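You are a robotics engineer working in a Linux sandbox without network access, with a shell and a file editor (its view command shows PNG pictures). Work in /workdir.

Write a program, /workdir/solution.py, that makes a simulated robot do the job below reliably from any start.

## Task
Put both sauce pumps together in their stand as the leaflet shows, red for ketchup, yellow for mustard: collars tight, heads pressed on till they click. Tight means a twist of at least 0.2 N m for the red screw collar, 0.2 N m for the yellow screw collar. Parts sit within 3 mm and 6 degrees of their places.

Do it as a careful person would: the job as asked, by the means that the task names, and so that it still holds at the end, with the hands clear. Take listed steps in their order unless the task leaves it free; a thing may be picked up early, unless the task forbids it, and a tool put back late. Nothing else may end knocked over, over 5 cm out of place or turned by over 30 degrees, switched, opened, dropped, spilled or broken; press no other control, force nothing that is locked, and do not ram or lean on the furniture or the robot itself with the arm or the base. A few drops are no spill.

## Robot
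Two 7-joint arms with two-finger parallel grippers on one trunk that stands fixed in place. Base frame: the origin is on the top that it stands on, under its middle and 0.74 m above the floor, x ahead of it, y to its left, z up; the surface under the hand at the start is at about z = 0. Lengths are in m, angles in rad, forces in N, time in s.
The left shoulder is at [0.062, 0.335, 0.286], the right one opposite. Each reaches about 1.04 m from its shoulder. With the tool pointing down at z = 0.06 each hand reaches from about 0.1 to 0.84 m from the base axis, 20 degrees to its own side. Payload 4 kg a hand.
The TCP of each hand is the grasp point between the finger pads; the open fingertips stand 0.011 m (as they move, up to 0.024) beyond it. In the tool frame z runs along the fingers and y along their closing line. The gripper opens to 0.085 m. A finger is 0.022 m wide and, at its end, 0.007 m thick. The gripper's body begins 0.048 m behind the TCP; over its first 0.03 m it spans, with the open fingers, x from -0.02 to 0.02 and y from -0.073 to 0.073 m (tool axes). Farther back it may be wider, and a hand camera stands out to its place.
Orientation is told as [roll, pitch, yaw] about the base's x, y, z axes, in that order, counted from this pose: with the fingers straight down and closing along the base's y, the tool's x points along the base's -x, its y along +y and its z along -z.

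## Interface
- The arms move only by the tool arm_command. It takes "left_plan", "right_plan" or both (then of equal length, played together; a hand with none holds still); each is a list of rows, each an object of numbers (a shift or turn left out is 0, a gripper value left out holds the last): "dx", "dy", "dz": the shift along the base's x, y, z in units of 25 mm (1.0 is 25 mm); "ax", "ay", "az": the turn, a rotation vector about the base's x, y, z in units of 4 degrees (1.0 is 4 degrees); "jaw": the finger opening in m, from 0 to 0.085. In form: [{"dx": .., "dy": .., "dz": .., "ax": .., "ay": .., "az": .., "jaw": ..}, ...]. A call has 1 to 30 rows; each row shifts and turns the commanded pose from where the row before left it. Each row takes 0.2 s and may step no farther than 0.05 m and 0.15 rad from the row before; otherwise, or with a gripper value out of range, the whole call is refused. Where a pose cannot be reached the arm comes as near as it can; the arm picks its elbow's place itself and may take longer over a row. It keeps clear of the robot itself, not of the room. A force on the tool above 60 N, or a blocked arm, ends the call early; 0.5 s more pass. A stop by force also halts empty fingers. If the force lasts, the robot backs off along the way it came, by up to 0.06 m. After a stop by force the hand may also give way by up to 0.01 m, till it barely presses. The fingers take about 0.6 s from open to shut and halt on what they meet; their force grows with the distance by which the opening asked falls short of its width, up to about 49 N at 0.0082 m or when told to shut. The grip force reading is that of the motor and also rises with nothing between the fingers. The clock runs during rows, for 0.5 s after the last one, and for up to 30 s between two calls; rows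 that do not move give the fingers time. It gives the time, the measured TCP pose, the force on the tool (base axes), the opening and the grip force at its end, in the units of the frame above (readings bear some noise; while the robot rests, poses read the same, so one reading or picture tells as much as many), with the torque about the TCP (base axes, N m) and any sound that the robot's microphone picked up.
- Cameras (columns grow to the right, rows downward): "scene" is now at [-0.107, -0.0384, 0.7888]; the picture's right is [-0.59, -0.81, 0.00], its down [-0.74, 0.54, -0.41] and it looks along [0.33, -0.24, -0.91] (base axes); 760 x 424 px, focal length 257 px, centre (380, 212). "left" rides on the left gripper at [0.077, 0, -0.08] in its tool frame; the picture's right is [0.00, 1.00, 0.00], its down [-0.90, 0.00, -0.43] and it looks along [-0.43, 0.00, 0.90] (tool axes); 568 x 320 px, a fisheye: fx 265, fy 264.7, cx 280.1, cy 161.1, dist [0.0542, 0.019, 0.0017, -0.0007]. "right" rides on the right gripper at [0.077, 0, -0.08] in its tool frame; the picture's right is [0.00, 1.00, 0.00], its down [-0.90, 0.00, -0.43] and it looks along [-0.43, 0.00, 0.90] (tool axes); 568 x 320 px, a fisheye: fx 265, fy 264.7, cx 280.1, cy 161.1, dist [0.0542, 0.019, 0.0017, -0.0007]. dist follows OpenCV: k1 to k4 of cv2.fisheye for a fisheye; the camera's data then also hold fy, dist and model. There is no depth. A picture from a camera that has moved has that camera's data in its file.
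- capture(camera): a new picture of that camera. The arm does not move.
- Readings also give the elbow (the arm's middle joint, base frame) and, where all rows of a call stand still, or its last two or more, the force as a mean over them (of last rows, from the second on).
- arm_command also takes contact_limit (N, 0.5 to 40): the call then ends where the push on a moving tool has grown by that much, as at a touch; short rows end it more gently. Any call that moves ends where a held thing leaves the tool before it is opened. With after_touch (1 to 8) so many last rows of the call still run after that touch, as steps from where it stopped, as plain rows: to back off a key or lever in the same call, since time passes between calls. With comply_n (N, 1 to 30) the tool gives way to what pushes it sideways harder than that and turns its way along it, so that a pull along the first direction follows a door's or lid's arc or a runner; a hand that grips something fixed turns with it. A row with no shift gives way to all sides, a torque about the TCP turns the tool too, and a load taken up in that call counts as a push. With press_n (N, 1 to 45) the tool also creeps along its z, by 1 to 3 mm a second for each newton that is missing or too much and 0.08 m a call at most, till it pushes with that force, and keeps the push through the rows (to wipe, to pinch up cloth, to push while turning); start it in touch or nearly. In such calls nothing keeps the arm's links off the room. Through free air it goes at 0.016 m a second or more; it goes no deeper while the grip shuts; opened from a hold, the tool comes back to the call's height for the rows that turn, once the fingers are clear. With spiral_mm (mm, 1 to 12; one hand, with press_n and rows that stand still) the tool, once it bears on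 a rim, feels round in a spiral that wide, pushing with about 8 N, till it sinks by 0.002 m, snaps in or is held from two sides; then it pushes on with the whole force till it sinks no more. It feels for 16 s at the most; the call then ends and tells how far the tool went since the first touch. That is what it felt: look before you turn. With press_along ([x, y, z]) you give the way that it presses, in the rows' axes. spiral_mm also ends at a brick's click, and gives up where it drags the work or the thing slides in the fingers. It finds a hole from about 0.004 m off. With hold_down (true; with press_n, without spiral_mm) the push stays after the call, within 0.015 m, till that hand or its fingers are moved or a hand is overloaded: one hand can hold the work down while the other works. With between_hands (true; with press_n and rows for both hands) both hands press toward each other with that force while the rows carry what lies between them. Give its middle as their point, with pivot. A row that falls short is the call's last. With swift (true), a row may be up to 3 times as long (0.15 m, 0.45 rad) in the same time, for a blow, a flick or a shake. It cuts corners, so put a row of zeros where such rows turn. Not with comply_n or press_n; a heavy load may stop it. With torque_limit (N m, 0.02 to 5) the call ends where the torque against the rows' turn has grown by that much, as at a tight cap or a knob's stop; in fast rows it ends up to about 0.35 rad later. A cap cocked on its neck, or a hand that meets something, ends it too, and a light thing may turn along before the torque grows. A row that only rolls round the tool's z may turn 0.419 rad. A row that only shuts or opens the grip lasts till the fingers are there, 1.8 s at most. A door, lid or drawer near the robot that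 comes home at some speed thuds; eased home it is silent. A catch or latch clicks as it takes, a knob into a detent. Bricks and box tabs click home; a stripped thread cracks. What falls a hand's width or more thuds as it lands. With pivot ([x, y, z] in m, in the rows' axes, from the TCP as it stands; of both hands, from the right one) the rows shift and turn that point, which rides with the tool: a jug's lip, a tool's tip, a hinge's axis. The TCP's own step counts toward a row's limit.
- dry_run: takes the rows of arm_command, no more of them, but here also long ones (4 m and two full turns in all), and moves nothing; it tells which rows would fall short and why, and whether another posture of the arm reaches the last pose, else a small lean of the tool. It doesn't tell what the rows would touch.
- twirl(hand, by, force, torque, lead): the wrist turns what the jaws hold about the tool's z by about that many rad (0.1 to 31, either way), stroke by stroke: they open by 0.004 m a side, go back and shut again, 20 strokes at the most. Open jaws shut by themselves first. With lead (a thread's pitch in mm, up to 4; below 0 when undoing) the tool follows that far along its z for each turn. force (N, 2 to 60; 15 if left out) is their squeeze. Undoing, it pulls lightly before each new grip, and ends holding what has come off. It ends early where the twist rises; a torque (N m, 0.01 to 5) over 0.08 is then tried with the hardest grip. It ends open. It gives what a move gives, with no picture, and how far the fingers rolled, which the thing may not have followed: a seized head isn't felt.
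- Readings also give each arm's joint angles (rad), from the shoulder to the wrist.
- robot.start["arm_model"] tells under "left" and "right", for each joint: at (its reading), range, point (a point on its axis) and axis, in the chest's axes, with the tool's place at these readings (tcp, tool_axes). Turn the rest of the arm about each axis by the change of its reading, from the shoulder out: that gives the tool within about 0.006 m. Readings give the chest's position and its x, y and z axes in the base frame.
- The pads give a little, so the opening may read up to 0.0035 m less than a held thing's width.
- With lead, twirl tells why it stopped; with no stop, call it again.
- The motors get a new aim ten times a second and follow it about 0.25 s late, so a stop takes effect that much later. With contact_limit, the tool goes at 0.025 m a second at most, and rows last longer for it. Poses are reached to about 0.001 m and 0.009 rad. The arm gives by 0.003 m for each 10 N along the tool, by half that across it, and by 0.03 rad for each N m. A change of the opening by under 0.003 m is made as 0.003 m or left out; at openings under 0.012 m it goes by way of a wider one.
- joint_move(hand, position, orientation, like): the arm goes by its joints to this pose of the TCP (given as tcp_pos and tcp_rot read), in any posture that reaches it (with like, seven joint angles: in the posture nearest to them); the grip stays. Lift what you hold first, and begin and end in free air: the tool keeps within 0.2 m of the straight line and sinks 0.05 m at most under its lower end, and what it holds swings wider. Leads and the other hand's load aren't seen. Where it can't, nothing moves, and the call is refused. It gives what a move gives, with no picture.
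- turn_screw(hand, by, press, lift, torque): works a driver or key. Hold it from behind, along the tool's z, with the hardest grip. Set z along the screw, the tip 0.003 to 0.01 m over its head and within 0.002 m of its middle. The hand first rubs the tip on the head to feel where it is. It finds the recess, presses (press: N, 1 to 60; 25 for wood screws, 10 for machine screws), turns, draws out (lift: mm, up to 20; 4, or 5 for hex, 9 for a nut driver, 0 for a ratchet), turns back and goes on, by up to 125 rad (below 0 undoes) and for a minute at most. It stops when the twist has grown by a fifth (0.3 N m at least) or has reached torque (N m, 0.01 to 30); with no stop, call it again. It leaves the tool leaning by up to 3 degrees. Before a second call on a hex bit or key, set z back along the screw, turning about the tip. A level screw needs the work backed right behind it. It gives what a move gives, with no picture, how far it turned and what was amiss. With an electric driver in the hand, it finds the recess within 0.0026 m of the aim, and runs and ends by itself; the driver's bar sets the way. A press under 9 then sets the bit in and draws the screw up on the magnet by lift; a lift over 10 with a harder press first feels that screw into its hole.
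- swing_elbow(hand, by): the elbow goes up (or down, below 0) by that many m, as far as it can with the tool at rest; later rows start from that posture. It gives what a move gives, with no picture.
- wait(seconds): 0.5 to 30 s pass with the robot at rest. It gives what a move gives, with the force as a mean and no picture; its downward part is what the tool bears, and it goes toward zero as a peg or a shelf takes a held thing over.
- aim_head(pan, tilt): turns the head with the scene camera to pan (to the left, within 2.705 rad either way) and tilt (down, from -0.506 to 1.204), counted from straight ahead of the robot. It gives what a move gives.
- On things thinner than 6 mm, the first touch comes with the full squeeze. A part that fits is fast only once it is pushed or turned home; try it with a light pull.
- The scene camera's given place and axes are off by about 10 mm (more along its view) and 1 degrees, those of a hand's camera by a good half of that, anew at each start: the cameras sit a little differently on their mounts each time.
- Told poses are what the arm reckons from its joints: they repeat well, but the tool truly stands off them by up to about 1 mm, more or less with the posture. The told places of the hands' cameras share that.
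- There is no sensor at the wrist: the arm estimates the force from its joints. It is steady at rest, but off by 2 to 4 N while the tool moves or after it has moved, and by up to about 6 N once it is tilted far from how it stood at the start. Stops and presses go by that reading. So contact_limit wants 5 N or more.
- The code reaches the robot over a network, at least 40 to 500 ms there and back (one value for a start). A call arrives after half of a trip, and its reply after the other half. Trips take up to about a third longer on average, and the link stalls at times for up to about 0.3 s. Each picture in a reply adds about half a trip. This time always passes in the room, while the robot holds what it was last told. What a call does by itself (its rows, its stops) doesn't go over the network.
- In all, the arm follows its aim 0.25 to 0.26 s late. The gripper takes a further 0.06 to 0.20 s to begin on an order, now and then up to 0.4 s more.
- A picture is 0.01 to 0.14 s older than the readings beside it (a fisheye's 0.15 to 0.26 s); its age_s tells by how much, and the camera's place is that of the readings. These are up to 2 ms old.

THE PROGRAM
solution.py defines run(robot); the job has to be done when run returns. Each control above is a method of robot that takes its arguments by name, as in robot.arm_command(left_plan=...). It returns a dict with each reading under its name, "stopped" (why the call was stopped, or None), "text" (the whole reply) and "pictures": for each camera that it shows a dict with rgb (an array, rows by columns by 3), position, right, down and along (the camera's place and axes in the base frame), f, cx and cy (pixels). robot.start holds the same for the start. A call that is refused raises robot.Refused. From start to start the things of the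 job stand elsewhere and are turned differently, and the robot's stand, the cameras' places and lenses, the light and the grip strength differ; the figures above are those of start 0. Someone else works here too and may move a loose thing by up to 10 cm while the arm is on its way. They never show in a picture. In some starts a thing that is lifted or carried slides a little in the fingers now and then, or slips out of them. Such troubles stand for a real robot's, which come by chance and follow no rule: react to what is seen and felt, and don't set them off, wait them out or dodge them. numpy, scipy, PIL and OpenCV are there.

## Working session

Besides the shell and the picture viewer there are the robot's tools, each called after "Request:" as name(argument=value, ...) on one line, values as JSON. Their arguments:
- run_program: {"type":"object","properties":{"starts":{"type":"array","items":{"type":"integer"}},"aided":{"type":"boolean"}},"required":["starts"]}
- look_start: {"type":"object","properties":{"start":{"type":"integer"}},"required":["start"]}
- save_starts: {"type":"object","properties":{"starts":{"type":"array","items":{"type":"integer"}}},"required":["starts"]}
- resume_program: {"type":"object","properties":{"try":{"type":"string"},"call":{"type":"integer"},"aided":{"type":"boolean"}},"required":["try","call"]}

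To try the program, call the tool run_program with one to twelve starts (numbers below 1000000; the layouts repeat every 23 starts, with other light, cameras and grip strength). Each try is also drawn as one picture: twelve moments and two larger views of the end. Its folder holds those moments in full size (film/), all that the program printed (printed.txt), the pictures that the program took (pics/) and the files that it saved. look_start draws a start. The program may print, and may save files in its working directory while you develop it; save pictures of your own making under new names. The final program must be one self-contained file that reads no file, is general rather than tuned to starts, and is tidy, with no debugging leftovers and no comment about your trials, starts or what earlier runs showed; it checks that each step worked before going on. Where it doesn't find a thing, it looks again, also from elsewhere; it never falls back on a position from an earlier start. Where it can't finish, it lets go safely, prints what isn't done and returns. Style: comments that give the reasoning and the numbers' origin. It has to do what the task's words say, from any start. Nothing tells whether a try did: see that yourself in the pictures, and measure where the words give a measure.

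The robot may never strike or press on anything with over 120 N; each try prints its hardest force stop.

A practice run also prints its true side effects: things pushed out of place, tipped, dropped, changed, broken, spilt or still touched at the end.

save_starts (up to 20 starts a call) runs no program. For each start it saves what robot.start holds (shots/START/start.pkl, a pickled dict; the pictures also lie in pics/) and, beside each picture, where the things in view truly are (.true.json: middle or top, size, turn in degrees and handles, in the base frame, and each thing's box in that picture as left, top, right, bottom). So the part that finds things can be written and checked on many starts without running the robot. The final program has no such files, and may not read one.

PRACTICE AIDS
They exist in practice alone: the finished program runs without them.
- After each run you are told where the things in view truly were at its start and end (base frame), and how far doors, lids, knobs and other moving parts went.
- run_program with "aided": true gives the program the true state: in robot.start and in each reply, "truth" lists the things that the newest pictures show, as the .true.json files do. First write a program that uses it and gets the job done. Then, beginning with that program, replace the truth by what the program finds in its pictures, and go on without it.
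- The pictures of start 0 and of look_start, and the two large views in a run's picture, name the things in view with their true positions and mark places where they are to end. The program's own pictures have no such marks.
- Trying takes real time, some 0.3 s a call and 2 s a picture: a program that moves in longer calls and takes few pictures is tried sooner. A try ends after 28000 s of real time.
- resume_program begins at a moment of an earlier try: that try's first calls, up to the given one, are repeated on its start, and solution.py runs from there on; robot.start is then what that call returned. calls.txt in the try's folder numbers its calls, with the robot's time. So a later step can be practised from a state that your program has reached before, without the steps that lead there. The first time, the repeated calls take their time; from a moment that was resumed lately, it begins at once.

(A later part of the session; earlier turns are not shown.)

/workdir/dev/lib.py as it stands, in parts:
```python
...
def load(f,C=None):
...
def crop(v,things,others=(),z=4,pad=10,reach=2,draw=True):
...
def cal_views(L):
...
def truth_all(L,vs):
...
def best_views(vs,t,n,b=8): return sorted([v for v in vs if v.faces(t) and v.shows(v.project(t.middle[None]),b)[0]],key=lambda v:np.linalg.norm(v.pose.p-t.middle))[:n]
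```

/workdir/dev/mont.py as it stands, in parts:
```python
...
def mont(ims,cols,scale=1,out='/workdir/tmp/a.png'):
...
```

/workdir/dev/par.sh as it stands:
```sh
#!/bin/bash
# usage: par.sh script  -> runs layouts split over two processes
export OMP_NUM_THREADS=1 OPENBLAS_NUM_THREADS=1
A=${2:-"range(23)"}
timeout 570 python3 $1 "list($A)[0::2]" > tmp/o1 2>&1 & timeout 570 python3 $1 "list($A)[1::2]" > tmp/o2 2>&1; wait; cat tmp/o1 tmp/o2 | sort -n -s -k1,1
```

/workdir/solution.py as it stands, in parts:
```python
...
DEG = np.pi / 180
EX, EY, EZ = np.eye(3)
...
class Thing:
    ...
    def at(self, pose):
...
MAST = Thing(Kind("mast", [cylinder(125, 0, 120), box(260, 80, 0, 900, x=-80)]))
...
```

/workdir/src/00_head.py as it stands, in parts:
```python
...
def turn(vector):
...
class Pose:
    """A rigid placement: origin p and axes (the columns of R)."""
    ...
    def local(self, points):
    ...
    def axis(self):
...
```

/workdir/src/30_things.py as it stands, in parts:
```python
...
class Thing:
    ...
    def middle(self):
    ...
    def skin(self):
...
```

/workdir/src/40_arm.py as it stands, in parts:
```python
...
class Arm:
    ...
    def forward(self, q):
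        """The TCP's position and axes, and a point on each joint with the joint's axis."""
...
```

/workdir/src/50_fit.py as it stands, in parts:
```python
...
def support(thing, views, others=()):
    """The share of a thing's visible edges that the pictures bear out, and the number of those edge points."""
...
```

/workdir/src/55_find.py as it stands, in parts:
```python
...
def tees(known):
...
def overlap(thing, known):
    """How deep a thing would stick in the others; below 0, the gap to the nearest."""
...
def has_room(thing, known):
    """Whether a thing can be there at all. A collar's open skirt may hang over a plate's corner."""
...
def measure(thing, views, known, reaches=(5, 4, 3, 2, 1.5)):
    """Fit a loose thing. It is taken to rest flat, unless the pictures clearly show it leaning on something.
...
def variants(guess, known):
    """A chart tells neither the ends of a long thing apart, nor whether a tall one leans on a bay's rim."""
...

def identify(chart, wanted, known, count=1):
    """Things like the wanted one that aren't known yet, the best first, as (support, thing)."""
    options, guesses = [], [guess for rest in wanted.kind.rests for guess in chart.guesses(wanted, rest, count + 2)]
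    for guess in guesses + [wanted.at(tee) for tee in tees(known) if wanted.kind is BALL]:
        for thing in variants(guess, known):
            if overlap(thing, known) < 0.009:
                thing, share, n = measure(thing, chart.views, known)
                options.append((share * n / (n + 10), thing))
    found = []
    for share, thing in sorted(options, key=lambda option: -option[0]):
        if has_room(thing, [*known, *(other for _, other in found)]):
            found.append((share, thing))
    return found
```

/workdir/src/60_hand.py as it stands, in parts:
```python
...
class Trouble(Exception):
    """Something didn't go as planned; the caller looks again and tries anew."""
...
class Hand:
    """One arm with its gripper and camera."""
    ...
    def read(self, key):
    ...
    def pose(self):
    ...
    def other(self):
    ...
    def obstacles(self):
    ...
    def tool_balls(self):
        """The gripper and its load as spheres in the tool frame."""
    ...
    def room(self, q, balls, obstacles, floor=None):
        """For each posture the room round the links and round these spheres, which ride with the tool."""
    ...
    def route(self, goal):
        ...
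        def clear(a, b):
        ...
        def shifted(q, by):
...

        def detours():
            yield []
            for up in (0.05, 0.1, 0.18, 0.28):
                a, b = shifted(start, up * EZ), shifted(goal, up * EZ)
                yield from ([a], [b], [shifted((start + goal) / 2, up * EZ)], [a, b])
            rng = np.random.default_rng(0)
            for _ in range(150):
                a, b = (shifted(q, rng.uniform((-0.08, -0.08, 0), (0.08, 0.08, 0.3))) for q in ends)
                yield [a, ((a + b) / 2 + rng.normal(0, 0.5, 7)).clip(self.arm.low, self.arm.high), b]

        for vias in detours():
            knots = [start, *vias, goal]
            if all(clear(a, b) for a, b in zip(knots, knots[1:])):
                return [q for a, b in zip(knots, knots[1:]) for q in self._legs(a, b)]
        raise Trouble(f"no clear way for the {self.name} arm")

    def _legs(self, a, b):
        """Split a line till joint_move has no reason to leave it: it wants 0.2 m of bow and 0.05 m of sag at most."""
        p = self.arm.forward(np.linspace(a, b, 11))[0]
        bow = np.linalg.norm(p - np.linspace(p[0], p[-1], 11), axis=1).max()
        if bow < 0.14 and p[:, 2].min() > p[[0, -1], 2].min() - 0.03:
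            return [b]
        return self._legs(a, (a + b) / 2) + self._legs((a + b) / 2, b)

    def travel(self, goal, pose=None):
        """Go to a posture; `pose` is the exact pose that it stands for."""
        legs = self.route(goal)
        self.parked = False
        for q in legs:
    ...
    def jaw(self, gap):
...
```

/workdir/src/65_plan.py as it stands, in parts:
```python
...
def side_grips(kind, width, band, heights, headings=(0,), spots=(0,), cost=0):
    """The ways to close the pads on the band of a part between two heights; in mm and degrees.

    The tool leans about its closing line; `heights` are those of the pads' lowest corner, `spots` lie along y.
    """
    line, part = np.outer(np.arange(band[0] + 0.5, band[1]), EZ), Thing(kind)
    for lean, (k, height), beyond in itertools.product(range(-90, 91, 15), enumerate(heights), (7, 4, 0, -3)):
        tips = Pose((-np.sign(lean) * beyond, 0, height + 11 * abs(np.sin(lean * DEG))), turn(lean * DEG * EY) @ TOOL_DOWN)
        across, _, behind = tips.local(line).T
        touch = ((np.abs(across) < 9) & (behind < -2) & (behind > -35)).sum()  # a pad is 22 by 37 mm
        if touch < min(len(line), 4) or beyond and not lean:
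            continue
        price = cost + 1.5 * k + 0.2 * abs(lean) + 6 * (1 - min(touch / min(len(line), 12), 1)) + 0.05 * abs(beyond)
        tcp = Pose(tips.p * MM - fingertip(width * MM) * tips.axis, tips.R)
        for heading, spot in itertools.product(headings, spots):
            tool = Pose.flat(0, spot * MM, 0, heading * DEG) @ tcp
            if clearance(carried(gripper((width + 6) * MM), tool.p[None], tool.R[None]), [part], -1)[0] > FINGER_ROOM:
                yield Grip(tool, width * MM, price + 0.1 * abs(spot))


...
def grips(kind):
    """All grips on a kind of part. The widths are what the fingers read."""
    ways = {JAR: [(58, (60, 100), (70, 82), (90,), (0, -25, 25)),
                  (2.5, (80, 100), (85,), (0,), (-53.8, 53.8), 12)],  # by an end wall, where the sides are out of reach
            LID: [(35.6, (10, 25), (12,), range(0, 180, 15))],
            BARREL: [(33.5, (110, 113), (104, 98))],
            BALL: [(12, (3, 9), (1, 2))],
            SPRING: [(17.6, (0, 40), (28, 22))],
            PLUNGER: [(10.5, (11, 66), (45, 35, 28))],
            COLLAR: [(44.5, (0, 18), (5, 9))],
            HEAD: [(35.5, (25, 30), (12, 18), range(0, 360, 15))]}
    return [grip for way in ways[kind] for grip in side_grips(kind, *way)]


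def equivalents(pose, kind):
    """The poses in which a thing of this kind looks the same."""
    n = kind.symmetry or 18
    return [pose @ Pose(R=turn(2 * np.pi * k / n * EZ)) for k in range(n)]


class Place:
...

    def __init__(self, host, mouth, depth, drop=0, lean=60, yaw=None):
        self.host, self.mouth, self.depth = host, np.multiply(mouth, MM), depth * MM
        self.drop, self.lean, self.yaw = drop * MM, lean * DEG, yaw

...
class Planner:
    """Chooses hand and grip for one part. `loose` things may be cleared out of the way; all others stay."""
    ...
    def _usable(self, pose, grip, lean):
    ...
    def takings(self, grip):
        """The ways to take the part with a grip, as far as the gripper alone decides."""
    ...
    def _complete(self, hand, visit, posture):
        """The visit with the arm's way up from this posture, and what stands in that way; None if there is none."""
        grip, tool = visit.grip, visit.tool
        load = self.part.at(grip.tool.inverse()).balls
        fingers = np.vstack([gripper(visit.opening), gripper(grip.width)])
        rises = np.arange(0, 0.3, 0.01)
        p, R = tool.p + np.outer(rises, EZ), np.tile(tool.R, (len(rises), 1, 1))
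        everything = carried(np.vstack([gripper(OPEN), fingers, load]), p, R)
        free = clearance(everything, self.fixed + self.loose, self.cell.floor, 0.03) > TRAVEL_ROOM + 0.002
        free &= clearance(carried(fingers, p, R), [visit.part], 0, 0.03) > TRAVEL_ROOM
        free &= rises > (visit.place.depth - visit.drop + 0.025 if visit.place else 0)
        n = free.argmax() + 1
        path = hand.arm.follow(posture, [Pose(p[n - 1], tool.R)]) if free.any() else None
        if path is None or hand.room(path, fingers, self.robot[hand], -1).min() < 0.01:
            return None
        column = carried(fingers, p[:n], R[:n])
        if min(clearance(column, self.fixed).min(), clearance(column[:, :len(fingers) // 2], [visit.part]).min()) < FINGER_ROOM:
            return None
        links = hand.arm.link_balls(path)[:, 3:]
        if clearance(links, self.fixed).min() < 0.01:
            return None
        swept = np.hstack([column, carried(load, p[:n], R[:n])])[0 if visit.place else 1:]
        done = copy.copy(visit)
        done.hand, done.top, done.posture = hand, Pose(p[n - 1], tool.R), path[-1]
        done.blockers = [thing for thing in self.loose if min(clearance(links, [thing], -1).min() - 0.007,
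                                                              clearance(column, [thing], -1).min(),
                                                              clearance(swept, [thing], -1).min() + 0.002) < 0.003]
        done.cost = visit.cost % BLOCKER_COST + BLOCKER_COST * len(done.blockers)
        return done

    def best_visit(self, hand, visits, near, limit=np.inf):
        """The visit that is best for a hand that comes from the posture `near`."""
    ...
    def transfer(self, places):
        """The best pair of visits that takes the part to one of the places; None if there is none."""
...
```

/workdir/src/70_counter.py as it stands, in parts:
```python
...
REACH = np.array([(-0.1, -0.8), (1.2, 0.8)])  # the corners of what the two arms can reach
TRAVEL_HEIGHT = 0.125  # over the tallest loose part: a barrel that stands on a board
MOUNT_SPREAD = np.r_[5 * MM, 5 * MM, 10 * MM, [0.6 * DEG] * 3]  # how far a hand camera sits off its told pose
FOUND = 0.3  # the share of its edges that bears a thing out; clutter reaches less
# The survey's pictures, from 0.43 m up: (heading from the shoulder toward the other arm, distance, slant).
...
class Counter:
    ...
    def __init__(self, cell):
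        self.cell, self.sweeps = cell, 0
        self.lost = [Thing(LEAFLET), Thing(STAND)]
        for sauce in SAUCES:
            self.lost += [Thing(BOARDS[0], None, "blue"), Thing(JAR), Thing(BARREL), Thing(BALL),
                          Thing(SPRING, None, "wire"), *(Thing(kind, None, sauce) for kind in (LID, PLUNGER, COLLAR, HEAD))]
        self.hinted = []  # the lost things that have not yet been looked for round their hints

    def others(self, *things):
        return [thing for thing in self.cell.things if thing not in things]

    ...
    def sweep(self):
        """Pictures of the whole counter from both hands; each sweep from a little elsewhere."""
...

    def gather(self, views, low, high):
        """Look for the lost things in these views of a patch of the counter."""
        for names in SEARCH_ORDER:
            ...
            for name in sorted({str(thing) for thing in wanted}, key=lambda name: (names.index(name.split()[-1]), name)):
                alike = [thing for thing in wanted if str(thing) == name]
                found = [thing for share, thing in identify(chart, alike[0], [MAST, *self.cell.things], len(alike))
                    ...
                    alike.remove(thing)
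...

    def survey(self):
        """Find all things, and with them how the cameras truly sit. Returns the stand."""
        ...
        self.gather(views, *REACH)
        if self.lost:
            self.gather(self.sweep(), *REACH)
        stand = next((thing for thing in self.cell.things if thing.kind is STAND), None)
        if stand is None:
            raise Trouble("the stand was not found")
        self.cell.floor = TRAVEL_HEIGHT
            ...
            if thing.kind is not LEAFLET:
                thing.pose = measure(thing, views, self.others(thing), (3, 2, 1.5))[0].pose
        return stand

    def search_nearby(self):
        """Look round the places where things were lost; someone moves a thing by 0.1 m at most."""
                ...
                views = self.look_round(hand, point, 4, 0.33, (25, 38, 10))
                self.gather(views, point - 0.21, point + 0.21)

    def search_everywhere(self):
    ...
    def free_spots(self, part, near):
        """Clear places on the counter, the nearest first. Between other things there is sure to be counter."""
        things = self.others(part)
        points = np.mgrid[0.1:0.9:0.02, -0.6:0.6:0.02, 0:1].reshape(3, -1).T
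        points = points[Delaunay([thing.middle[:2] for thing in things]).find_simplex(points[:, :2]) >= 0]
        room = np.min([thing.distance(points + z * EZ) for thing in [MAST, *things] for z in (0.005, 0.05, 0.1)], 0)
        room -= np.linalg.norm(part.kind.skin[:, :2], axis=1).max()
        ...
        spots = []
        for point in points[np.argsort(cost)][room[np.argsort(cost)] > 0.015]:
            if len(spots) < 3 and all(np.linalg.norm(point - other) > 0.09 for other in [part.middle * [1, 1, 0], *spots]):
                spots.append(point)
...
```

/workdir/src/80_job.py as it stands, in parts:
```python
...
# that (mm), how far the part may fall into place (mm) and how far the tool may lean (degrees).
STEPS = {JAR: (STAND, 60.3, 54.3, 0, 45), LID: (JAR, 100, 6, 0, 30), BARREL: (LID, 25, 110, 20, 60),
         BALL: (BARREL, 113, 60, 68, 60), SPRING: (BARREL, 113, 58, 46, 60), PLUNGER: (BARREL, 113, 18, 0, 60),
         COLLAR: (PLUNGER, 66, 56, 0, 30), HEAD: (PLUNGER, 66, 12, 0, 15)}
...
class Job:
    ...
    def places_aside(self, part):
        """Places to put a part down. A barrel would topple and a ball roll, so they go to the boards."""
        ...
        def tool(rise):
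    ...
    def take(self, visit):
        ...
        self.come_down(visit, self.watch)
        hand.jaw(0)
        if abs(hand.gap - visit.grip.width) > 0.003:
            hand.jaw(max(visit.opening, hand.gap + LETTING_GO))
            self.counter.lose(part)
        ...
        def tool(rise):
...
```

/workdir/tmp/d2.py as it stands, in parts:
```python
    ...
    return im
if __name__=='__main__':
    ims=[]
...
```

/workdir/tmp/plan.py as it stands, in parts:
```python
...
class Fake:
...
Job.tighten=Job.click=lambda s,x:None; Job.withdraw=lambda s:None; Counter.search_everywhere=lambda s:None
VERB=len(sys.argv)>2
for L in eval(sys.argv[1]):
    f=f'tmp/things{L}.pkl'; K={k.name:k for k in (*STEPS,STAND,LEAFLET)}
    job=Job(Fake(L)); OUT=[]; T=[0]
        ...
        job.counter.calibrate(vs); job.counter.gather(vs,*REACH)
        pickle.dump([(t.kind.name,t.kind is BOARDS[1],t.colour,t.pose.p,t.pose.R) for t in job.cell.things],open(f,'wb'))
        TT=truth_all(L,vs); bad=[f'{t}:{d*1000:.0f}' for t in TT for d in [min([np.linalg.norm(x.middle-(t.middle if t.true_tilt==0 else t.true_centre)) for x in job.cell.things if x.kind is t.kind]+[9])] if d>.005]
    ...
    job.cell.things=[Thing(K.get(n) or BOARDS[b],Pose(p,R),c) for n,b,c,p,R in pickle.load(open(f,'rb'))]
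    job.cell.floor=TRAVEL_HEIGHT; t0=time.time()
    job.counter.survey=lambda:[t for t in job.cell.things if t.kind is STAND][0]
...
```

```bash
cd /workdir && dev/par.sh tmp/plan.py "range(12)"
```

```text
red lid: no clear way for the left arm
0 jarR45(g27)>45 jarR30(g8)>30 lidR30(g8)>30 barR balR15(g4)>15 sprR pluR15>15 colR heaR travel 103 cpu 47
yellow jar: no clear way for the right arm
red jar: no clear way for the right arm
yellow jar: no clear way for the right arm
red jar: no clear way for the right arm
yellow jar: no clear way for the right arm
red jar: the jar and the ball are in each other's way
yellow jar: the jar and the ball are in each other's way
/workdir/tmp/plan.py:18: RuntimeWarning: invalid value encountered in arccos
  lean=np.arccos(-v.tool.axis[2])/DEG
yellow jar: no clear way for the right arm
red plunger: no hand can move the red plunger
yellow ball: no ball was found for the yellow pump
yellow jar: no clear way for the right arm
yellow jar: no clear way for the right arm
red lid: no hand can move the red lid
1 barL>aside jarR30(g6)>30 lidR15(g4)>15 barR balR15(g4)>15 sprR15(g4)>15 travel 56 cpu 29
2 jarR lidR15(g4)>15 barR15>15 balR sprR15(g6)>15 pluR30(g6)>30 colR15(g4)>15 heaR travel 73 cpu 49
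3 barR>aside jarR15>15 jarL lidR lidL barL barR balR balR sprL sprR pluR pluR colR colL heaL heaL travel 157 cpu 27
4 travel 4 cpu 23
5 jarR jarR15(g21)>15 lidR30(g8)>30 lidR15(g4)>15 barR barR balR balR sprR15(g4)>15 sprR pluR pluR15(g3)>15 colR20 colR heaR heaR travel 130 cpu 36
6 travel 3 cpu 7
7 barR>aside jarR jarR lidR30(g8)>30 lidR barR barR15>15 balR sprR pluR15>15 colR15(g4)>15 heaR travel 91 cpu 23
8 travel 0 cpu 30
9 barL18>aside jarR lidR15(g4)>15 barR balR sprR pluR colR15(g4)>15 heaR15(g3)>15 travel 72 cpu 25
10 barR>aside pluR45(c9)(g13)>aside>45 jarR15>15 jarR lidR30(g8)>30 lidR barR barR15>15 balR balR sprR sprR pluR pluR colR colR11 heaR heaR travel 140 cpu 30
11 jarR travel 17 cpu 7
```

```bash
cd /workdir && python3 - <<'E'
s=open('tmp/plan.py').read()
s=s.replace("np.arccos(-v.tool.axis[2])","np.arccos(min(1,-v.tool.axis[2]))")
s=s.replace("VERB=len(sys.argv)>2","VERB=len(sys.argv)>2\nimport builtins\ndef print(*a,**k): builtins.print(*a,**k) if type(a[0]) is int else OUT.append('['+' '.join(map(str,a))+']')")
open('tmp/plan.py','w').write(s)
E
cat > tmp/t.py <<'E'
src=open('tmp/plan.py').read()
exec(src[:src.index('for L in eval')])
_route=Hand.route
def route(self,goal):
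    try: return _route(self,goal)
    except Trouble:
        e=np.array([self.joints,goal]); b=self.tool_balls(); ob=self.obstacles()
        builtins.print(self.name,e,self.arm.forward(e)[0],self.room(e,b,ob),self.other.parked,self.other.pose.p)
        path=np.linspace(*e,12); builtins.print(self.room(path,b,ob))
        for o in ob:
            r=self.room(path,b,[o],-1)
            if r.min()<.02: builtins.print(o,r)
        raise
Hand.route=route
exec(src[src.index('for L in eval'):])
E
python3 tmp/t.py "[6,11]"
```

```text
right [[-0.291  0.429 -0.717  1.573  0.293  1.25   2.667]
 [-2.048 -0.472  2.657  1.527  0.229  1.199  2.176]] [[ 0.485 -0.244  0.263]
 [ 0.111  0.139  0.24 ]] [0.06  0.014] True [0.301 0.674 0.446]
[ 0.06   0.06   0.06   0.06   0.06   0.06   0.06   0.06   0.06  -0.065 -0.082  0.014]
mast [ 0.06   0.06   0.06   0.06   0.06   0.06   0.06   0.06   0.06  -0.065 -0.082  0.014]
right [[-0.291  0.429 -0.717  1.573  0.293  1.25   2.667]
 [-2.048 -0.472  2.657  1.527  0.229  1.199  2.176]] [[ 0.485 -0.244  0.263]
 [ 0.111  0.139  0.24 ]] [0.06  0.014] True [0.301 0.674 0.446]
[ 0.06   0.06   0.06   0.06   0.06   0.06   0.06   0.06   0.06  -0.065 -0.082  0.014]
mast [ 0.06   0.06   0.06   0.06   0.06   0.06   0.06   0.06   0.06  -0.065 -0.082  0.014]
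6 [red jar: no clear way for the right arm] [yellow jar: no clear way for the right arm] travel 3 cpu 7
right [[ 0.336  0.503 -0.138  1.395  0.07   1.248  0.306]
 [-2.051 -0.517  2.621  1.465  0.262  1.228  2.509]] [[ 0.514 -0.125  0.246]
 [ 0.111  0.156  0.24 ]] [0.06  0.017] True [0.301 0.674 0.446]
[ 0.06   0.06   0.06   0.06   0.06   0.06   0.06   0.06   0.06  -0.054 -0.084  0.017]
mast [ 0.06   0.06   0.06   0.06   0.06   0.06   0.06   0.06   0.06  -0.054 -0.084  0.017]
11 jarR [yellow jar: no clear way for the right arm] [red lid: no hand can move the red lid] travel 17 cpu 7
```

```bash
cd /workdir && python3 - <<'E'
s=open('src/60_hand.py').read()
i=s.index("        def detours():"); j=s.index("    def _legs")
s=s[:i]+'''        def detours():
            yield []
            for up in (0.05, 0.1, 0.18, 0.28):
                a, b = shifted(start, up * EZ), shifted(goal, up * EZ)
                yield from ([a], [b], [shifted((start + goal) / 2, up * EZ)], [a, b])
            # Two trees of clear ways grow from the ends till they meet.
            rng, trees = np.random.default_rng(0), ([[start]], [[goal]])
            for k in range(1500):
                mine, theirs = trees[k % 2], trees[1 - k % 2]
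                aim = (start + rng.random() * (goal - start) + rng.normal(0, 0.6, 7)).clip(self.arm.low, self.arm.high)
                way = min(mine, key=lambda way: np.linalg.norm(way[-1] - aim))
                q = way[-1] + (aim - way[-1]) * min(1, rng.uniform(0.1, 0.7) / np.abs(aim - way[-1]).max())
                if clear(way[-1], q):
                    mine.append(way + [q])
                    rest = min(theirs, key=lambda way: np.linalg.norm(way[-1] - q))
                    if clear(q, rest[-1]):
                        yield (way + [q] + rest[::-1])[::-1 if k % 2 else 1][1:-1]

        for vias in detours():
            knots = [start, *vias, goal]
            if all(clear(a, b) for a, b in zip(knots, knots[1:])):
                for k in range(len(knots) - 2, 0, -1):
                    if clear(knots[k - 1], knots[k + 1]):
                        del knots[k]
                return [q for a, b in zip(knots, knots[1:]) for q in self._legs(a, b)]
        raise Trouble(f"no clear way for the {self.name} arm")

'''+s[j:]
open('src/60_hand.py','w').write(s)
s=open('src/65_plan.py').read()
s=s.replace('''        if path is None or hand.room(path, fingers, self.robot[hand], -1).min() < 0.01:
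            return None
''','''        to_robot = -1 if path is None else hand.room(path, fingers, self.robot[hand], -1).min()
        if to_robot < 0.008:
            return None
''')
s=s.replace("BLOCKER_COST * len(done.blockers)\n","BLOCKER_COST * len(done.blockers) + 300 * max(0.04 - to_robot, 0)\n")
open('src/65_plan.py','w').write(s)
E
dev/par.sh tmp/plan.py "range(23)"
```

```text
0 jarR45(g27)>45 jarR30(c10)(g8)>30 lidL lidR30(g8)>30 barR [yellow barrel: no hand can move the barrel] balR15(g4)>15 sprR pluR colR9 heaR travel 142 cpu 63
1 barL>aside jarR30(g6)>30 jarR(c4) lidR15(g4)>15 lidR15(g4)>15 barR barR balR balR sprR15(g4)>15 sprR [red plunger: no hand can move the red plunger] pluR colR heaL travel 161 cpu 59
2 jarR jarR15(g3)>15 lidR15(g4)>15 lidR barR15(g3)>15 [yellow barrel: no barrel was found for the yellow pump] balR sprR15(g6)>15 pluR30(g6)>30 colR15(g4)>15 heaR travel 92 cpu 56
3 barR>aside jarR15>15 jarL lidR lidL barL barR balR balR sprL sprR pluR pluR colR colL heaL heaL travel 157 cpu 27
4 jarR15(g4)>15 jarR30(g24)>30 lidR15(g4)>15 lidR barR15>15 barR balR balR sprR sprR pluR pluR colR colR heaR heaR travel 156 cpu 44
5 jarR jarR15(g21)>15 lidR30(g8)>30 lidR15(g4)>15 barR barR balR balR sprR15(g4)>15 sprR pluR pluR15(g3)>15 colR20 colR heaR heaR travel 128 cpu 38
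6 jarR15>15 jarR15>15 lidR30(g8)>30 lidR barR barR balR balR sprR sprR pluR15>15 pluR colR colR heaR heaR travel 132 cpu 33
7 barR>aside jarR jarR lidR30(g8)>30 lidR barR barR15>15 balR [yellow ball: no ball was found for the yellow pump] sprR pluR15>15 colR15(g4)>15 heaR travel 92 cpu 25
8 [red jar: the jar and the ball are in each other's way] [yellow jar: the jar and the ball are in each other's way] travel 0 cpu 32
9 barL18>aside jarR jarR15(c3)(g6)>15 lidR15(g4)>15 lidL barL barL balR balR sprR sprR pluR pluL colL15(g4)>15 colL heaR15(g3)>15 heaR travel 164 cpu 57
10 barR>aside pluR45(c9)(g13)>aside>45 jarR15>15 jarR lidR30(g8)>30 lidR15(g4)>15 barR barR15>15 balR balR sprR sprR pluR pluR colR colR11 heaR heaR travel 142 cpu 48
11 jarR jarR(c3) [red lid: no hand can move the red lid] lidR barR balR sprR pluR colR heaR travel 104 cpu 33
12 [red jar: no hand can move the yellow collar] [yellow jar: no hand can move the yellow collar] travel 0 cpu 1
13 jarR45(c11)(g12)>45 jarR45(g27)>45 lidR30(g8)>30 lidR30(g8)>30 barR [yellow barrel: no hand can move the ball] [red ball: no hand can move the ball] travel 111 cpu 156
14 jarL(g4) jarR(g4) lidR15(g4)>15 lidR15(g4)>15 barR barR balR balR sprR sprR pluR pluL colR30(g8)>30 colR heaR heaR travel 130 cpu 42
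15 jarR15>15 jarR(c5) lidR45(g11)>aside>45 lidR lidR barR barR30(g6)>30 balR balR sprR15(c3)(g5)>15 sprR pluR15>15 pluR colR colR15(g5)>15 heaR15>15 heaR15>15 travel 146 cpu 88
16 jarR jarR15(c6)(g3)>15 lidR30(g8)>30 lidR barR barR balR balR sprR [yellow spring: no spring was found for the yellow pump] pluL50(c6)(g16)>45 colL heaR15>15 travel 109 cpu 39
17 jarR jarR30(g6)>30 lidR30(g8)>30 lidR barR barR balR balR sprR sprR15(g5)>15 pluR pluR colR15(g4)>15 colR heaR15(g5)>15 heaR travel 138 cpu 52
18 sprL15(g5)>aside>15 jarL jarR15(g21)>15 lidR15(g4)>15 lidR15(g5)>15 barR barR balR balR sprR sprR15(g4)>15 pluR pluR colR colR heaR heaL travel 147 cpu 67
```

```bash
cd /workdir && cat > tmp/t.py <<'E'
exec(open('dev/lib.py').read())
ims=[]
for L,kinds in ((2,(BARREL,SPRING)),(7,(BALL,)),(8,(BALL,)),(16,(SPRING,))):
    vs=cal_views(L); T=truth_all(L,vs)
    K={k.name:k for k in (*STEPS,STAND,LEAFLET)}
    found=[Thing(K.get(n) or BOARDS[b],Pose(p,R),c) for n,b,c,p,R in pickle.load(open(f'tmp/things{L}.pkl','rb'))]
    for t in T:
        if t.kind in kinds and min(np.linalg.norm(x.middle-t.middle) for x in found if x.kind is t.kind)>.01:
            others=[x for x in found if x.kind is not t.kind]
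            m,s,n=measure(t,vs,others)
            print(L,t,t.middle,support(t,vs,others),s,n,m.middle,overlap(m,others),has_room(m,others),[(str(x),x.middle) for x in found if x.kind is t.kind or x.kind in BOARDS and np.linalg.norm(x.middle-t.middle)<.1])
            b=best_views(vs,t,4)
            for v in b+b[:1]*(4-len(b)): ims.append(crop(v,[m],others,z=200,pad=22))
mont(ims,4)
E
python3 tmp/t.py
```

```text
2 barrel [ 0.677 -0.29   0.067] (np.float64(0.46158232166092994), 481.0) 0.7331477575180455 481.0 [ 0.679 -0.291  0.067] -9.010572770686183e-05 True [('board', array([ 0.641, -0.233,  0.02 ])), ('barrel', array([0.173, 0.275, 0.057]))]
2 spring [0.162 0.04  0.02 ] (np.float64(0.29393630236250307), 145.0) 0.32906893823445593 142.0 [0.161 0.04  0.02 ] -0.05 True [('spring', array([ 0.791, -0.07 ,  0.02 ]))]
7 ball [ 0.618 -0.26   0.027] (np.float64(0.23166654681203763), 125.0) 0.30080264430275333 128.0 [ 0.62  -0.26   0.027] 0.0009949083914293552 True [('board', array([ 0.635, -0.316,  0.02 ])), ('ball', array([0.403, 0.111, 0.027]))]
8 ball [0.741 0.104 0.027] (np.float64(0.3434660697243452), 112.0) 0.36385422647275306 111.0 [0.743 0.104 0.027] 0.0009863042409587034 True [('board', array([0.786, 0.065, 0.02 ])), ('ball', array([0.351, 0.147, 0.027])), ('ball', array([0.944, 0.115, 0.006]))]
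16 spring [0.316 0.412 0.02 ] (np.float64(0.2903525804371748), 149.0) 0.2978301181134112 150.0 [0.317 0.412 0.02 ] -0.05 True [('spring', array([ 0.472, -0.336,  0.02 ]))]
```

View /workdir/tmp/a.png

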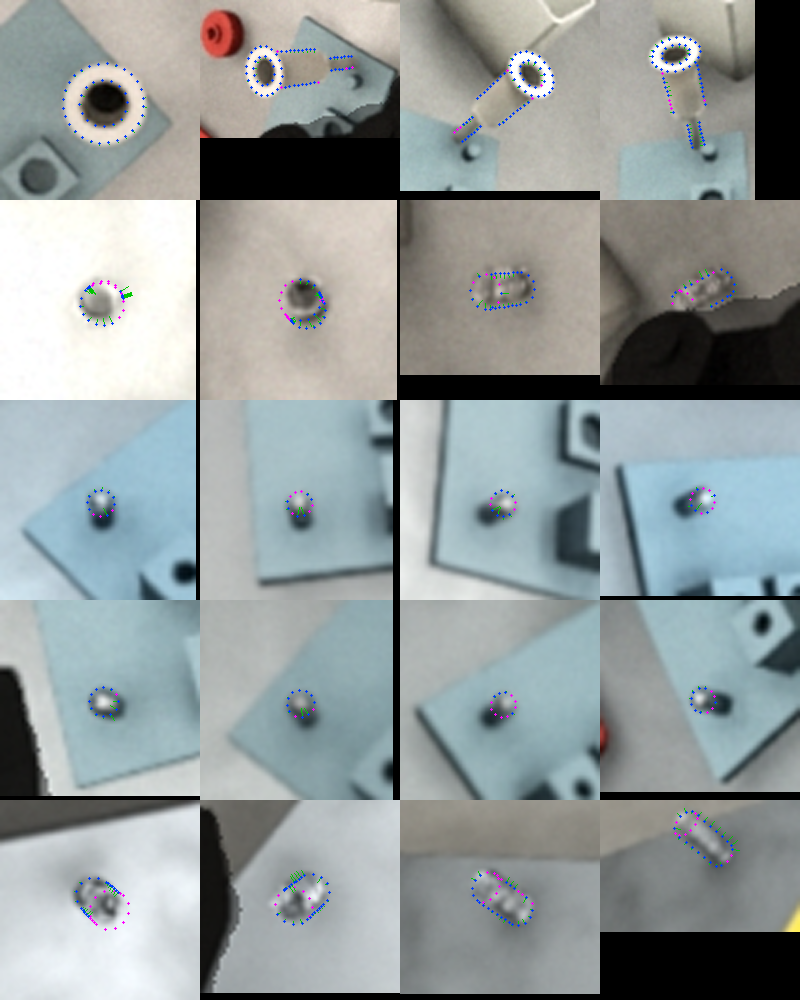

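```bash
cd /workdir && python3 - <<'E'
s=open('src/55_find.py').read()
i=s.index("def identify(")
s=s[:i]+'''def identify(chart, wanted, known, count=1, likely=()):
    """Things like the wanted one that aren't known yet, the best first, as (support, thing).

    At the `likely` poses a faint sign of it is enough.
    """
    rests = wanted.kind.rests + [Pose(0.008 * EZ)] * (wanted.kind is BARREL)  # a barrel may stand on a plate
    guesses = [(guess, 0) for rest in rests for guess in chart.guesses(wanted, rest, count + 2)]
    options = []
    for guess, bonus in guesses + [(wanted.at(pose), 0.25) for pose in likely]:
        for thing in variants(guess, known):
            if overlap(thing, known) < 0.009:
                thing, share, n = measure(thing, chart.views, known)
                options.append((share * n / (n + 10) + bonus, thing))
    found = []
    for share, thing in sorted(options, key=lambda option: -option[0]):
        if has_room(thing, [*known, *(other for _, other in found)]):
            found.append((share, thing))
    return found
'''
open('src/55_find.py','w').write(s)
s=open('src/70_counter.py').read()
i=s.index("                alike = [thing for thing in wanted"); j=s.index("    def survey(")
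s=s[:i]+'''                alike, known = [thing for thing in wanted if str(thing) == name], [MAST, *self.cell.things]
                # A steel ball mirrors the board, so it hardly shows; but it is kept on the board's tee.
                likely = tees(known) if name == "ball" and not set(alike) <= self.touched else ()
                found = [(share, seen) for share, seen in identify(chart, alike[0], known, len(alike) + 1, likely)
                         if not any(kind is seen.kind and np.linalg.norm(seen.middle - point) < 0.015 and share < 0.5
                                    for kind, point in self.mirages)]
                for share, seen in found[:len(alike)]:
                    thing = min(alike, key=lambda thing: np.linalg.norm(thing.middle - seen.middle))
                    alike.remove(thing)
                    if share >= FOUND:
                        thing.kind, thing.pose = seen.kind, seen.pose
                        self.lost.remove(thing)
                        self.cell.things.append(thing)
                    elif share >= FAINT and follow_up:
                        thing.pose = seen.pose
                        self.hinted.append(thing)

'''+s[j:]
s=s.replace('''    def gather(self, views, low, high):
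        """Look for the lost things in these views of a patch of the counter."""''','''    def gather(self, views, low, high, follow_up=True):
        """Look for the lost things in these views of a patch of the counter. Faint signs of them become hints."""''')
s=s.replace("FOUND = 0.3  # the share of its edges that bears a thing out; clutter reaches less","FOUND, FAINT = 0.3, 0.15  # the share of its edges that bears a thing out, and the share that is worth a closer look")
s=s.replace('''round their hints
''','''round their hints
        self.mirages = []  # (kind, point) where a closer look showed nothing
        self.touched = set()  # what the fingers have closed on, or tried to
''')
s=s.replace('''                self.gather(views, point - 0.21, point + 0.21)
''','''                self.gather(views, point - 0.21, point + 0.21, follow_up=False)
                if thing in self.lost:
                    self.mirages.append((thing.kind, thing.middle))
''')
s=s.replace('''        self.gather(self.sweep(), *REACH)

    # ---- checking''','''        self.gather(self.sweep(), *REACH)
        self.search_nearby()

    # ---- checking''')
s=s.replace('''        if self.lost:
            self.gather(self.sweep(), *REACH)
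        stand =''','''        if any(thing.kind.radius > 0.05 for thing in self.lost):  # only with these known can the hands go lower
            self.gather(self.sweep(), *REACH)
        stand =''')
s=s.replace('''(3, 2, 1.5))[0].pose
        return stand''','''(3, 2, 1.5))[0].pose
        self.search_nearby()
        return stand''')
open('src/70_counter.py','w').write(s)
s=open('src/80_job.py').read()
s=s.replace('''        hand.jaw(0)
        if abs(hand.gap - visit''','''        hand.jaw(0)
        self.counter.touched.add(part)
        if abs(hand.gap - visit''')
open('src/80_job.py','w').write(s)
s=open('tmp/plan.py').read()
s=s.replace("        pickle.dump([(t.kind.name,t.kind is BOARDS[1],t.colour,t.pose.p,t.pose.R) for t in job.cell.things]","        pickle.dump([(t.kind.name,t.kind is BOARDS[1],t.colour,t.pose.p,t.pose.R) for t in job.cell.things+job.counter.hinted]")
open('tmp/plan.py','w').write(s)
E
rm tmp/things{2,7,8,16}.pkl; dev/par.sh tmp/plan.py "[2,7,8,16]"
cat > tmp/why.py <<'E'
src=open('tmp/plan.py').read()
exec(src[:src.index('for L in eval')])
from collections import Counter as Cn
def setup(L):
    K={k.name:k for k in (*STEPS,STAND,LEAFLET)}; job=Job(Fake(L))
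    job.cell.things=[Thing(K.get(n) or BOARDS[b],Pose(p,R),c) for n,b,c,p,R in pickle.load(open(f'tmp/things{L}.pkl','rb'))]
    job.cell.floor=TRAVEL_HEIGHT; job.stand=[t for t in job.cell.things if t.kind is STAND][0]; return job
def why(L,kind,near):
    job=setup(L); part=min([t for t in job.loose if t.kind is kind],key=lambda t:np.linalg.norm(t.middle[:2]-near)); pl=Planner(job.cell,part,job.loose)
    P=builtins.print; P(L,part,part.pose.p,part.pose.tilt/DEG,'in stand',job.stand.pose.local(part.pose.p),[(str(t),round(-overlap(part,[t])*1000)) for t in job.counter.others(part) if overlap(part,[t])>-.03])
    n=Cn()
    for g in grips(kind):
        lean=round(np.arccos(np.clip(-g.tool.axis[2],-1,1))/DEG); n[lean,'grips']+=1
        u=pl._usable(part.pose,g,75*DEG); n[lean,'usable']+=bool(u)
        tk=pl.takings(g); n[lean,'room']+=bool(tk)
        if tk and n[lean,'arm']<3:
            vs=[pl.best_visit(h,tk,h.joints) for h in job.cell.hands]; n[lean,'arm']+=any(vs); n[lean,'free']+=any(v and not v.blockers for v in vs)
    for lean in range(0,91,15): P('  ',lean,[n[lean,k] for k in ('grips','usable','room','arm','free')],end='')
    P(); return job,part,pl
if __name__=='__main__' and len(sys.argv)>1:
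    for a in eval(sys.argv[1]): why(*a)
E
python3 tmp/why.py "[(0,BARREL,(1.05,-.12)),(1,PLUNGER,(.36,-.1)),(12,COLLAR,(.45,0)),(13,BARREL,(.3,0)),(13,BARREL,(.7,0))]"; grep -A17 "start 1[123] " tmp/list.txt | grep -i "red jar lid\|collar\|barrel\|=="
```

```text
2 lost spring bad spring:638
7 lost bad
8 lost bad
16 lost spring bad spring:764 leaflet:5
0 barrel [ 1.051 -0.125 -0.   ] 0.013687604682348378 in stand [ 0.501  0.025 -0.   ] []
   0 [2, 0, 0, 0, 0]   15 [16, 0, 0, 0, 0]   30 [12, 0, 0, 0, 0]   45 [8, 0, 0, 0, 0]   60 [6, 2, 2, 0, 0]   75 [8, 8, 8, 3, 0]   90 [8, 0, 0, 0, 0]
1 red plunger [ 0.387 -0.081  0.01 ] 94.00685384419624 in stand [0.069 0.085 0.01 ] [('stand', 15)]
   0 [3, 0, 0, 0, 0]   15 [24, 24, 0, 0, 0]   30 [24, 24, 0, 0, 0]   45 [24, 24, 0, 0, 0]   60 [18, 18, 0, 0, 0]   75 [12, 12, 0, 0, 0]   90 [12, 12, 0, 0, 0]
12 yellow collar [ 0.463 -0.096  0.006] 0.011322926241666306 in stand [-0.046 -0.012  0.006] [('stand', 0)]
   0 [2, 2, 0, 0, 0]   15 [14, 14, 0, 0, 0]   30 [8, 8, 0, 0, 0]   45 [6, 6, 0, 0, 0]   60 [6, 6, 0, 0, 0]   75 [8, 8, 0, 0, 0]   90 [8, 0, 0, 0, 0]
13 barrel [ 0.345 -0.068  0.019] 86.00039704455986 in stand [-0.106  0.081  0.019] [('stand', 12), ('board', 0), ('ball', 4)]
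   0 [2, 0, 0, 0, 0]   15 [16, 16, 4, 0, 0]   30 [12, 12, 2, 0, 0]   45 [8, 8, 4, 0, 0]   60 [6, 6, 2, 2, 0]   75 [8, 8, 4, 3, 3]   90 [8, 8, 4, 3, 3]
13 barrel [ 0.539 -0.018  0.   ] 0.010425422912039841 in stand [0.089 0.13  0.   ] []
   0 [2, 2, 2, 2, 2]   15 [16, 16, 16, 3, 3]   30 [12, 12, 12, 3, 3]   45 [8, 8, 8, 3, 3]   60 [6, 6, 6, 3, 3]   75 [8, 8, 8, 3, 3]   90 [8, 0, 0, 0, 0]
== start 11 16 [0.4289, 0.1667, 0.3449] [0.4956, -0.3136, 0.2863] [0.028, 1.03] [-0.0001, -0.0001, 0.2856]
   pump barrel          [0.439, -0.2, 0.057] [0.034, 0.034, 0.113] -34.0 0 
   pump barrel          [0.612, -0.147, 0.057] [0.034, 0.034, 0.113] 110.0 0 
   red jar lid          [0.922, -0.232, 0.013] [0.058, 0.11, 0.025] -152.0 0 
   red screw collar     [0.808, -0.118, 0.012] [0.045, 0.045, 0.024] 80.0 0 
   yellow screw collar  [0.572, 0.062, 0.012] [0.045, 0.045, 0.024] -104.0 0 
== start 12 16 [0.4215, 0.184, 0.3184] [0.4274, -0.1703, 0.2802] [-0.229, 0.826] [0.0, 0.0001, 0.2857]
   pump barrel          [0.354, 0.167, 0.057] [0.034, 0.034, 0.113] -23.0 0 
   pump barrel          [0.586, -0.387, 0.057] [0.034, 0.034, 0.113] 49.0 0 
   red jar lid          [0.589, -0.53, 0.013] [0.058, 0.11, 0.025] 160.0 0 
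   red screw collar     [0.331, -0.156, 0.012] [0.045, 0.045, 0.024] -116.0 0 
   yellow screw collar  [0.462, -0.097, 0.018] [0.045, 0.045, 0.024] 123.0 0 
== start 13 16 [0.4583, 0.0342, 0.3704] [0.4648, -0.3906, 0.266] [-0.632, 1.045] [-0.0, 0.0001, 0.2857]
   pump barrel          [0.287, -0.085, 0.023] [0.034, 0.034, 0.113] 121.0 86 
   pump barrel          [0.538, -0.02, 0.057] [0.034, 0.034, 0.113] -99.0 0 
   red jar lid          [-0.042, -0.213, 0.013] [0.058, 0.11, 0.025] 100.0 0 
   red screw collar     [0.211, -0.151, 0.019] [0.045, 0.045, 0.024] -107.0 20 
   yellow screw collar  [0.694, -0.027, 0.012] [0.045, 0.045, 0.024] 180.0 0 
== start 14 16 [0.4355, 0.148, 0.3171] [0.4939, -0.2267, 0.3052] [0.194, 0.977] [0.0, -0.0, 0.2858]
```

```bash
cd /workdir && python3 - <<'E'
s=open('src/65_plan.py').read()
s=s.replace('''            COLLAR: [(44.5, (0, 18), (5, 9))],''','''            COLLAR: [(44.5, (0, 18), (5, 9)), (18.5, (18, 24), (19.3,), (0,), (0,), 12)],  # or by its boss, in a bay''')
s=s.replace("touch < min(len(line), 4)","touch < min(len(line), 3)")
s=s.replace("drop=0, lean=60, yaw=None","drop=0, lean=90, yaw=None")
open('src/65_plan.py','w').write(s)
s=open('src/80_job.py').read()
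s=s.replace("20, 60),","20, 90),").replace("46, 60),","46, 90),").replace("18, 0, 60),","18, 0, 90),")
open('src/80_job.py','w').write(s)
E
cat > tmp/t.py <<'E'
sys_argv=None
import sys; sys.argv=sys.argv[:1]
exec(open('tmp/why.py').read())
P=builtins.print
job,part,pl=why(1,PLUNGER,(.36,-.1))
P(job.stand.pose.local(part.pose([[0,0,0],[0,0,.066]])))
why(12,COLLAR,(.45,0))
job,part,pl=why(11,LID,(.92,-.23))
P(job.counter.free_spots(part,job.stand.pose.p))
P(pl.transfer(job.places_aside(part)))
vs=cal_views(1); t=[t for t in setup(1).loose if t.kind is PLUNGER and t.pose.tilt>1][0]
ims=[crop(v,[t],[],z=300,pad=50,draw=False) for v in best_views(vs,t,2)]
vs=cal_views(13); t=[t for t in setup(13).loose if t.kind is BARREL and t.pose.tilt>1][0]
ims+=[crop(v,[t],[],z=300,pad=40,draw=False) for v in best_views(vs,t,2)]
mont(ims,4)
E
python3 tmp/t.py
```

```text
1 red plunger [ 0.387 -0.081  0.01 ] 94.00685384419624 in stand [0.069 0.085 0.01 ] [('stand', 15)]
   0 [3, 0, 0, 0, 0]   15 [24, 24, 0, 0, 0]   30 [24, 24, 0, 0, 0]   45 [24, 24, 0, 0, 0]   60 [18, 18, 0, 0, 0]   75 [12, 12, 0, 0, 0]   90 [12, 12, 0, 0, 0]
[[0.069 0.085 0.01 ]
 [0.069 0.15  0.006]]
12 yellow collar [ 0.463 -0.096  0.006] 0.011322926241666306 in stand [-0.046 -0.012  0.006] [('stand', 0)]
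   0 [3, 3, 1, 1, 1]   15 [16, 16, 0, 0, 0]   30 [12, 12, 0, 0, 0]   45 [6, 6, 0, 0, 0]   60 [6, 6, 0, 0, 0]   75 [8, 8, 0, 0, 0]   90 [8, 0, 0, 0, 0]
11 red lid [ 0.923 -0.232  0.   ] 0.023398951815831886 in stand [-0.417 -0.188 -0.   ] []
   0 [12, 0, 0, 0, 0]   15 [96, 0, 0, 0, 0]   30 [96, 32, 32, 0, 0]   45 [48, 24, 24, 3, 2]   60 [48, 26, 13, 3, 2]   75 [48, 24, 12, 0, 0]   90 [4, 0, 0, 0, 0]
[array([ 0.74, -0.2 ,  0.  ])]
(<__main__.Visit object at 0x7f56fa59df40>, <__main__.Visit object at 0x7f56fa59e0a0>)
```

View /workdir/tmp/a.png

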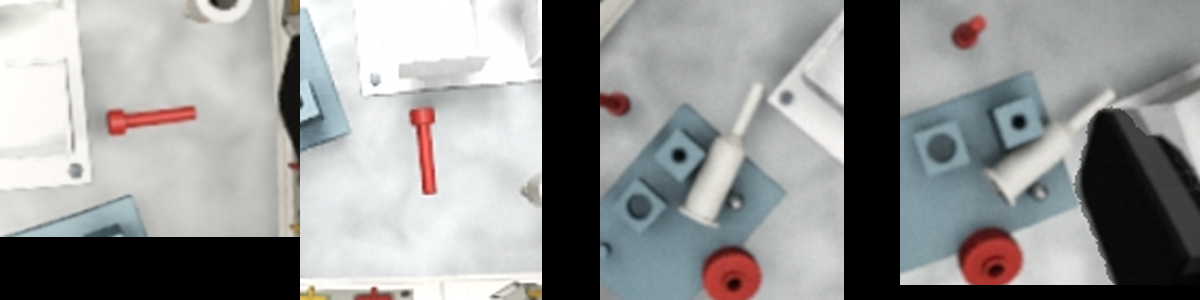

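```bash
cd /workdir && python3 - <<'E'
s=open('src/65_plan.py').read()
s=s.replace('''    """The poses in which a thing of this kind looks the same."""
    n = kind.symmetry or 18
    return [pose @ Pose(R=turn(2 * np.pi * k / n * EZ)) for k in range(n)]''','''    """The poses in which a thing of this kind looks the same. A round one that lies has its y level in the first."""
    n, first = (kind.symmetry, 0) if kind.symmetry else (18, np.arctan2(pose.R[2, 1], pose.R[2, 0]))
    return [pose @ Pose(R=turn((first + 2 * np.pi * k / n) * EZ)) for k in range(n)]''')
open('src/65_plan.py','w').write(s)
s=open('src/70_counter.py').read()
s=s.replace('''        points = points[Delaunay([thing.middle[:2] for thing in things]).find_simplex(points[:, :2]) >= 0]
''','''        points = points[Delaunay(np.vstack(self.footprints)[:, :2]).find_simplex(points[:, :2]) >= 0]
''')
s=s.replace("Between other things there is sure to be counter.","Between things there is sure to be counter.")
s=s.replace("room[np.argsort(cost)] > 0.015]","room[np.argsort(cost)] > 0.005]").replace("len(spots) < 3 and all(np.linalg.norm(point - other) > 0.09","len(spots) < 4 and all(np.linalg.norm(point - other) > 0.07")
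s=s.replace('''                        self.cell.things.append(thing)
''','''                        self.cell.things.append(thing)
                        self.footprints.append(thing.skin[thing.skin[:, 2] < 0.02])
''')
s=s.replace('''        self.touched = set()''','''        self.footprints = []  # points on which things have been seen to stand
        self.touched = set()''')
open('src/70_counter.py','w').write(s)
s=open('tmp/plan.py').read()
s=s.replace("    job.cell.floor=TRAVEL_HEIGHT; t0","    job.counter.footprints=[t.skin for t in job.cell.things]\n    job.cell.floor=TRAVEL_HEIGHT; t0")
open('tmp/plan.py','w').write(s)
s=open('tmp/why.py').read()
s=s.replace("    job.cell.floor=TRAVEL_HEIGHT;","    job.counter.footprints=[t.skin for t in job.cell.things]; job.cell.floor=TRAVEL_HEIGHT;")
open('tmp/why.py','w').write(s)
E
dev/par.sh tmp/plan.py "[0,1,2,7,8,11,12,13,16,19,20,21,22]"
```

```text
0 jarR45(g27)>45 jarR30(c10)(g8)>30 lidL lidR30(g8)>30 barR barR75(c4)(g15)>75 balR15(g4)>15 balR sprR sprR15(g17)>75 pluR pluR15>15 colR9 colR heaR heaR travel 235 cpu 84
/workdir/tmp/plan.py:17: UserWarning: Gimbal lock detected. Setting third angle to zero since it is not possible to uniquely determine all angles.
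  h=v.hand; h.travel(v.posture); p=h.load; h.load=None; p.pose=v.place.pose_near(v.tool@h.hold,p.kind); self.cell.things.append(p); h.cell.readings[h.name+'_finger_gap']=np.float64(.085)
1 barL>aside jarR30(g6)>30 jarR(c4) lidR15(g4)>15 lidR15(g4)>15 barR barR balR balR sprR15(g4)>15 sprR pluR4(g18)>90 pluR colR15(g4)>15 colR heaR heaL travel 203 cpu 75
2 jarR jarR15(g3)>15 lidR15(g4)>15 lidR barR barR15>15 balR balR sprR15(g6)>15 sprR pluR30(g6)>30 pluR colR15(g4)>15 colR heaR heaR travel 133 cpu 69
7 barL>aside jarL jarR15>15 lidR30(g8)>30 lidR barR barR15>15 balR balR sprR sprR pluR15>15 pluR colR15(g4)>15 colR heaR heaL travel 141 cpu 33
8 jarL60(c3)(g12)>aside>60 jarL jarL30(c5)(g24)>30 lidL30(g8)>30 lidR barL barL balL15(g4)>15 balL sprL sprL30(g8)>30 pluL45(g9)>45 pluR15(g5)>15 colL colL heaL heaL15(g3)>15 travel 210 cpu 116
11 jarR jarR(c3) lidR45(g11)>aside>45 lidR lidR barR barR balR balR sprR sprR pluR pluR colR15(g6)>15 colR heaR heaR travel 158 cpu 50
12 colR(g15)>aside jarR30(g6)>30 jarR15>15 lidR lidL barL barR balR balR [red spring: no hand can move the spring] [yellow spring: no hand can move the spring] travel 77 cpu 18
13 jarR45(c11)(g12)>45 jarR45(g27)>45 lidR30(g8)>30 lidR30(g8)>30 barR barL11(c5)(g15)>75 balL balR sprR sprR pluR pluR colL20 colR heaL15(g3)>15 heaR travel 270 cpu 222
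16 jarR jarR15(c6)(g3)>15 lidR30(g8)>30 lidR barR barR balR balR sprR sprL15(g4)>15 pluL34(g15)>60 pluL colL colL9 heaR15>15 heaR travel 146 cpu 63
19 jarL jarR lidR30(g8)>30 lidR barR barR balR balR sprL sprR30(g8)>30 pluR pluR colR colR10 heaR15>15 heaR15(g3)>15 travel 133 cpu 71
20 jarR15(c8)(g3)>15 jarR60(c3)(g15)>aside>60 jarR lidL60(c3)(g13)>aside>60 lidL lidR(c5) barL barL balL balL15(g4)>15 sprL sprR30(g8)>30 pluL pluL colL10(g4)>15 colL heaL heaL travel 232 cpu 104
21 jarR jarR15(g22)>15 lidR30(g8)>30 lidR barR barR30(g6)>30 balR balR sprR sprR pluR pluR colR15(g4)>15 colR heaR heaR travel 134 cpu 28
22 jarR30(g6)>30 jarR15(g3)>15 lidR45(g11)>aside>45 lidL lidL barL barR balR balR sprR sprR [red plunger: no hand can move the red plunger] pluR colR heaR travel 123 cpu 42
```

```bash
cd /workdir && cat > tmp/t.py <<'E'
import sys; sys.argv=sys.argv[:1]
exec(open('tmp/why.py').read())
P=builtins.print
ims=[]
for L,k,f in ((12,SPRING,lambda t:t.pose.tilt>1),(22,PLUNGER,lambda t:t.colour=='red')):
    t=[t for t in setup(L).loose if t.kind is k and f(t)][0]
    job,part,pl=why(L,k,t.middle[:2]); P(job.stand.pose.local(part.pose([[0,0,0],[0,0,k.height]])))
    vs=cal_views(L); ims+=[crop(v,[t],[],z=300,pad=50,draw=False) for v in best_views(vs,t,2)]
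mont(ims,4)
E
python3 tmp/t.py
```

```text
12 spring [0.444 0.29  0.009] 90.00006195832711 in stand [0.34  0.007 0.008] [('board', 0)]
   0 [2, 0, 0, 0, 0]   15 [16, 16, 0, 0, 0]   30 [14, 14, 0, 0, 0]   45 [12, 12, 0, 0, 0]   60 [10, 10, 0, 0, 0]   75 [8, 8, 0, 0, 0]   90 [8, 8, 0, 0, 0]
[[0.34  0.007 0.008]
 [0.3   0.002 0.008]]
22 red plunger [ 0.465 -0.114  0.006] 0.06343426872536875 in stand [-0.01   0.052  0.006] [('stand', 0)]
   0 [3, 3, 0, 0, 0]   15 [24, 24, 8, 3, 3]   30 [24, 24, 12, 3, 2]   45 [24, 24, 8, 3, 3]   60 [18, 18, 6, 3, 3]   75 [12, 12, 0, 0, 0]   90 [12, 0, 0, 0, 0]
[[-0.01   0.052  0.006]
 [-0.01   0.052  0.072]]
```

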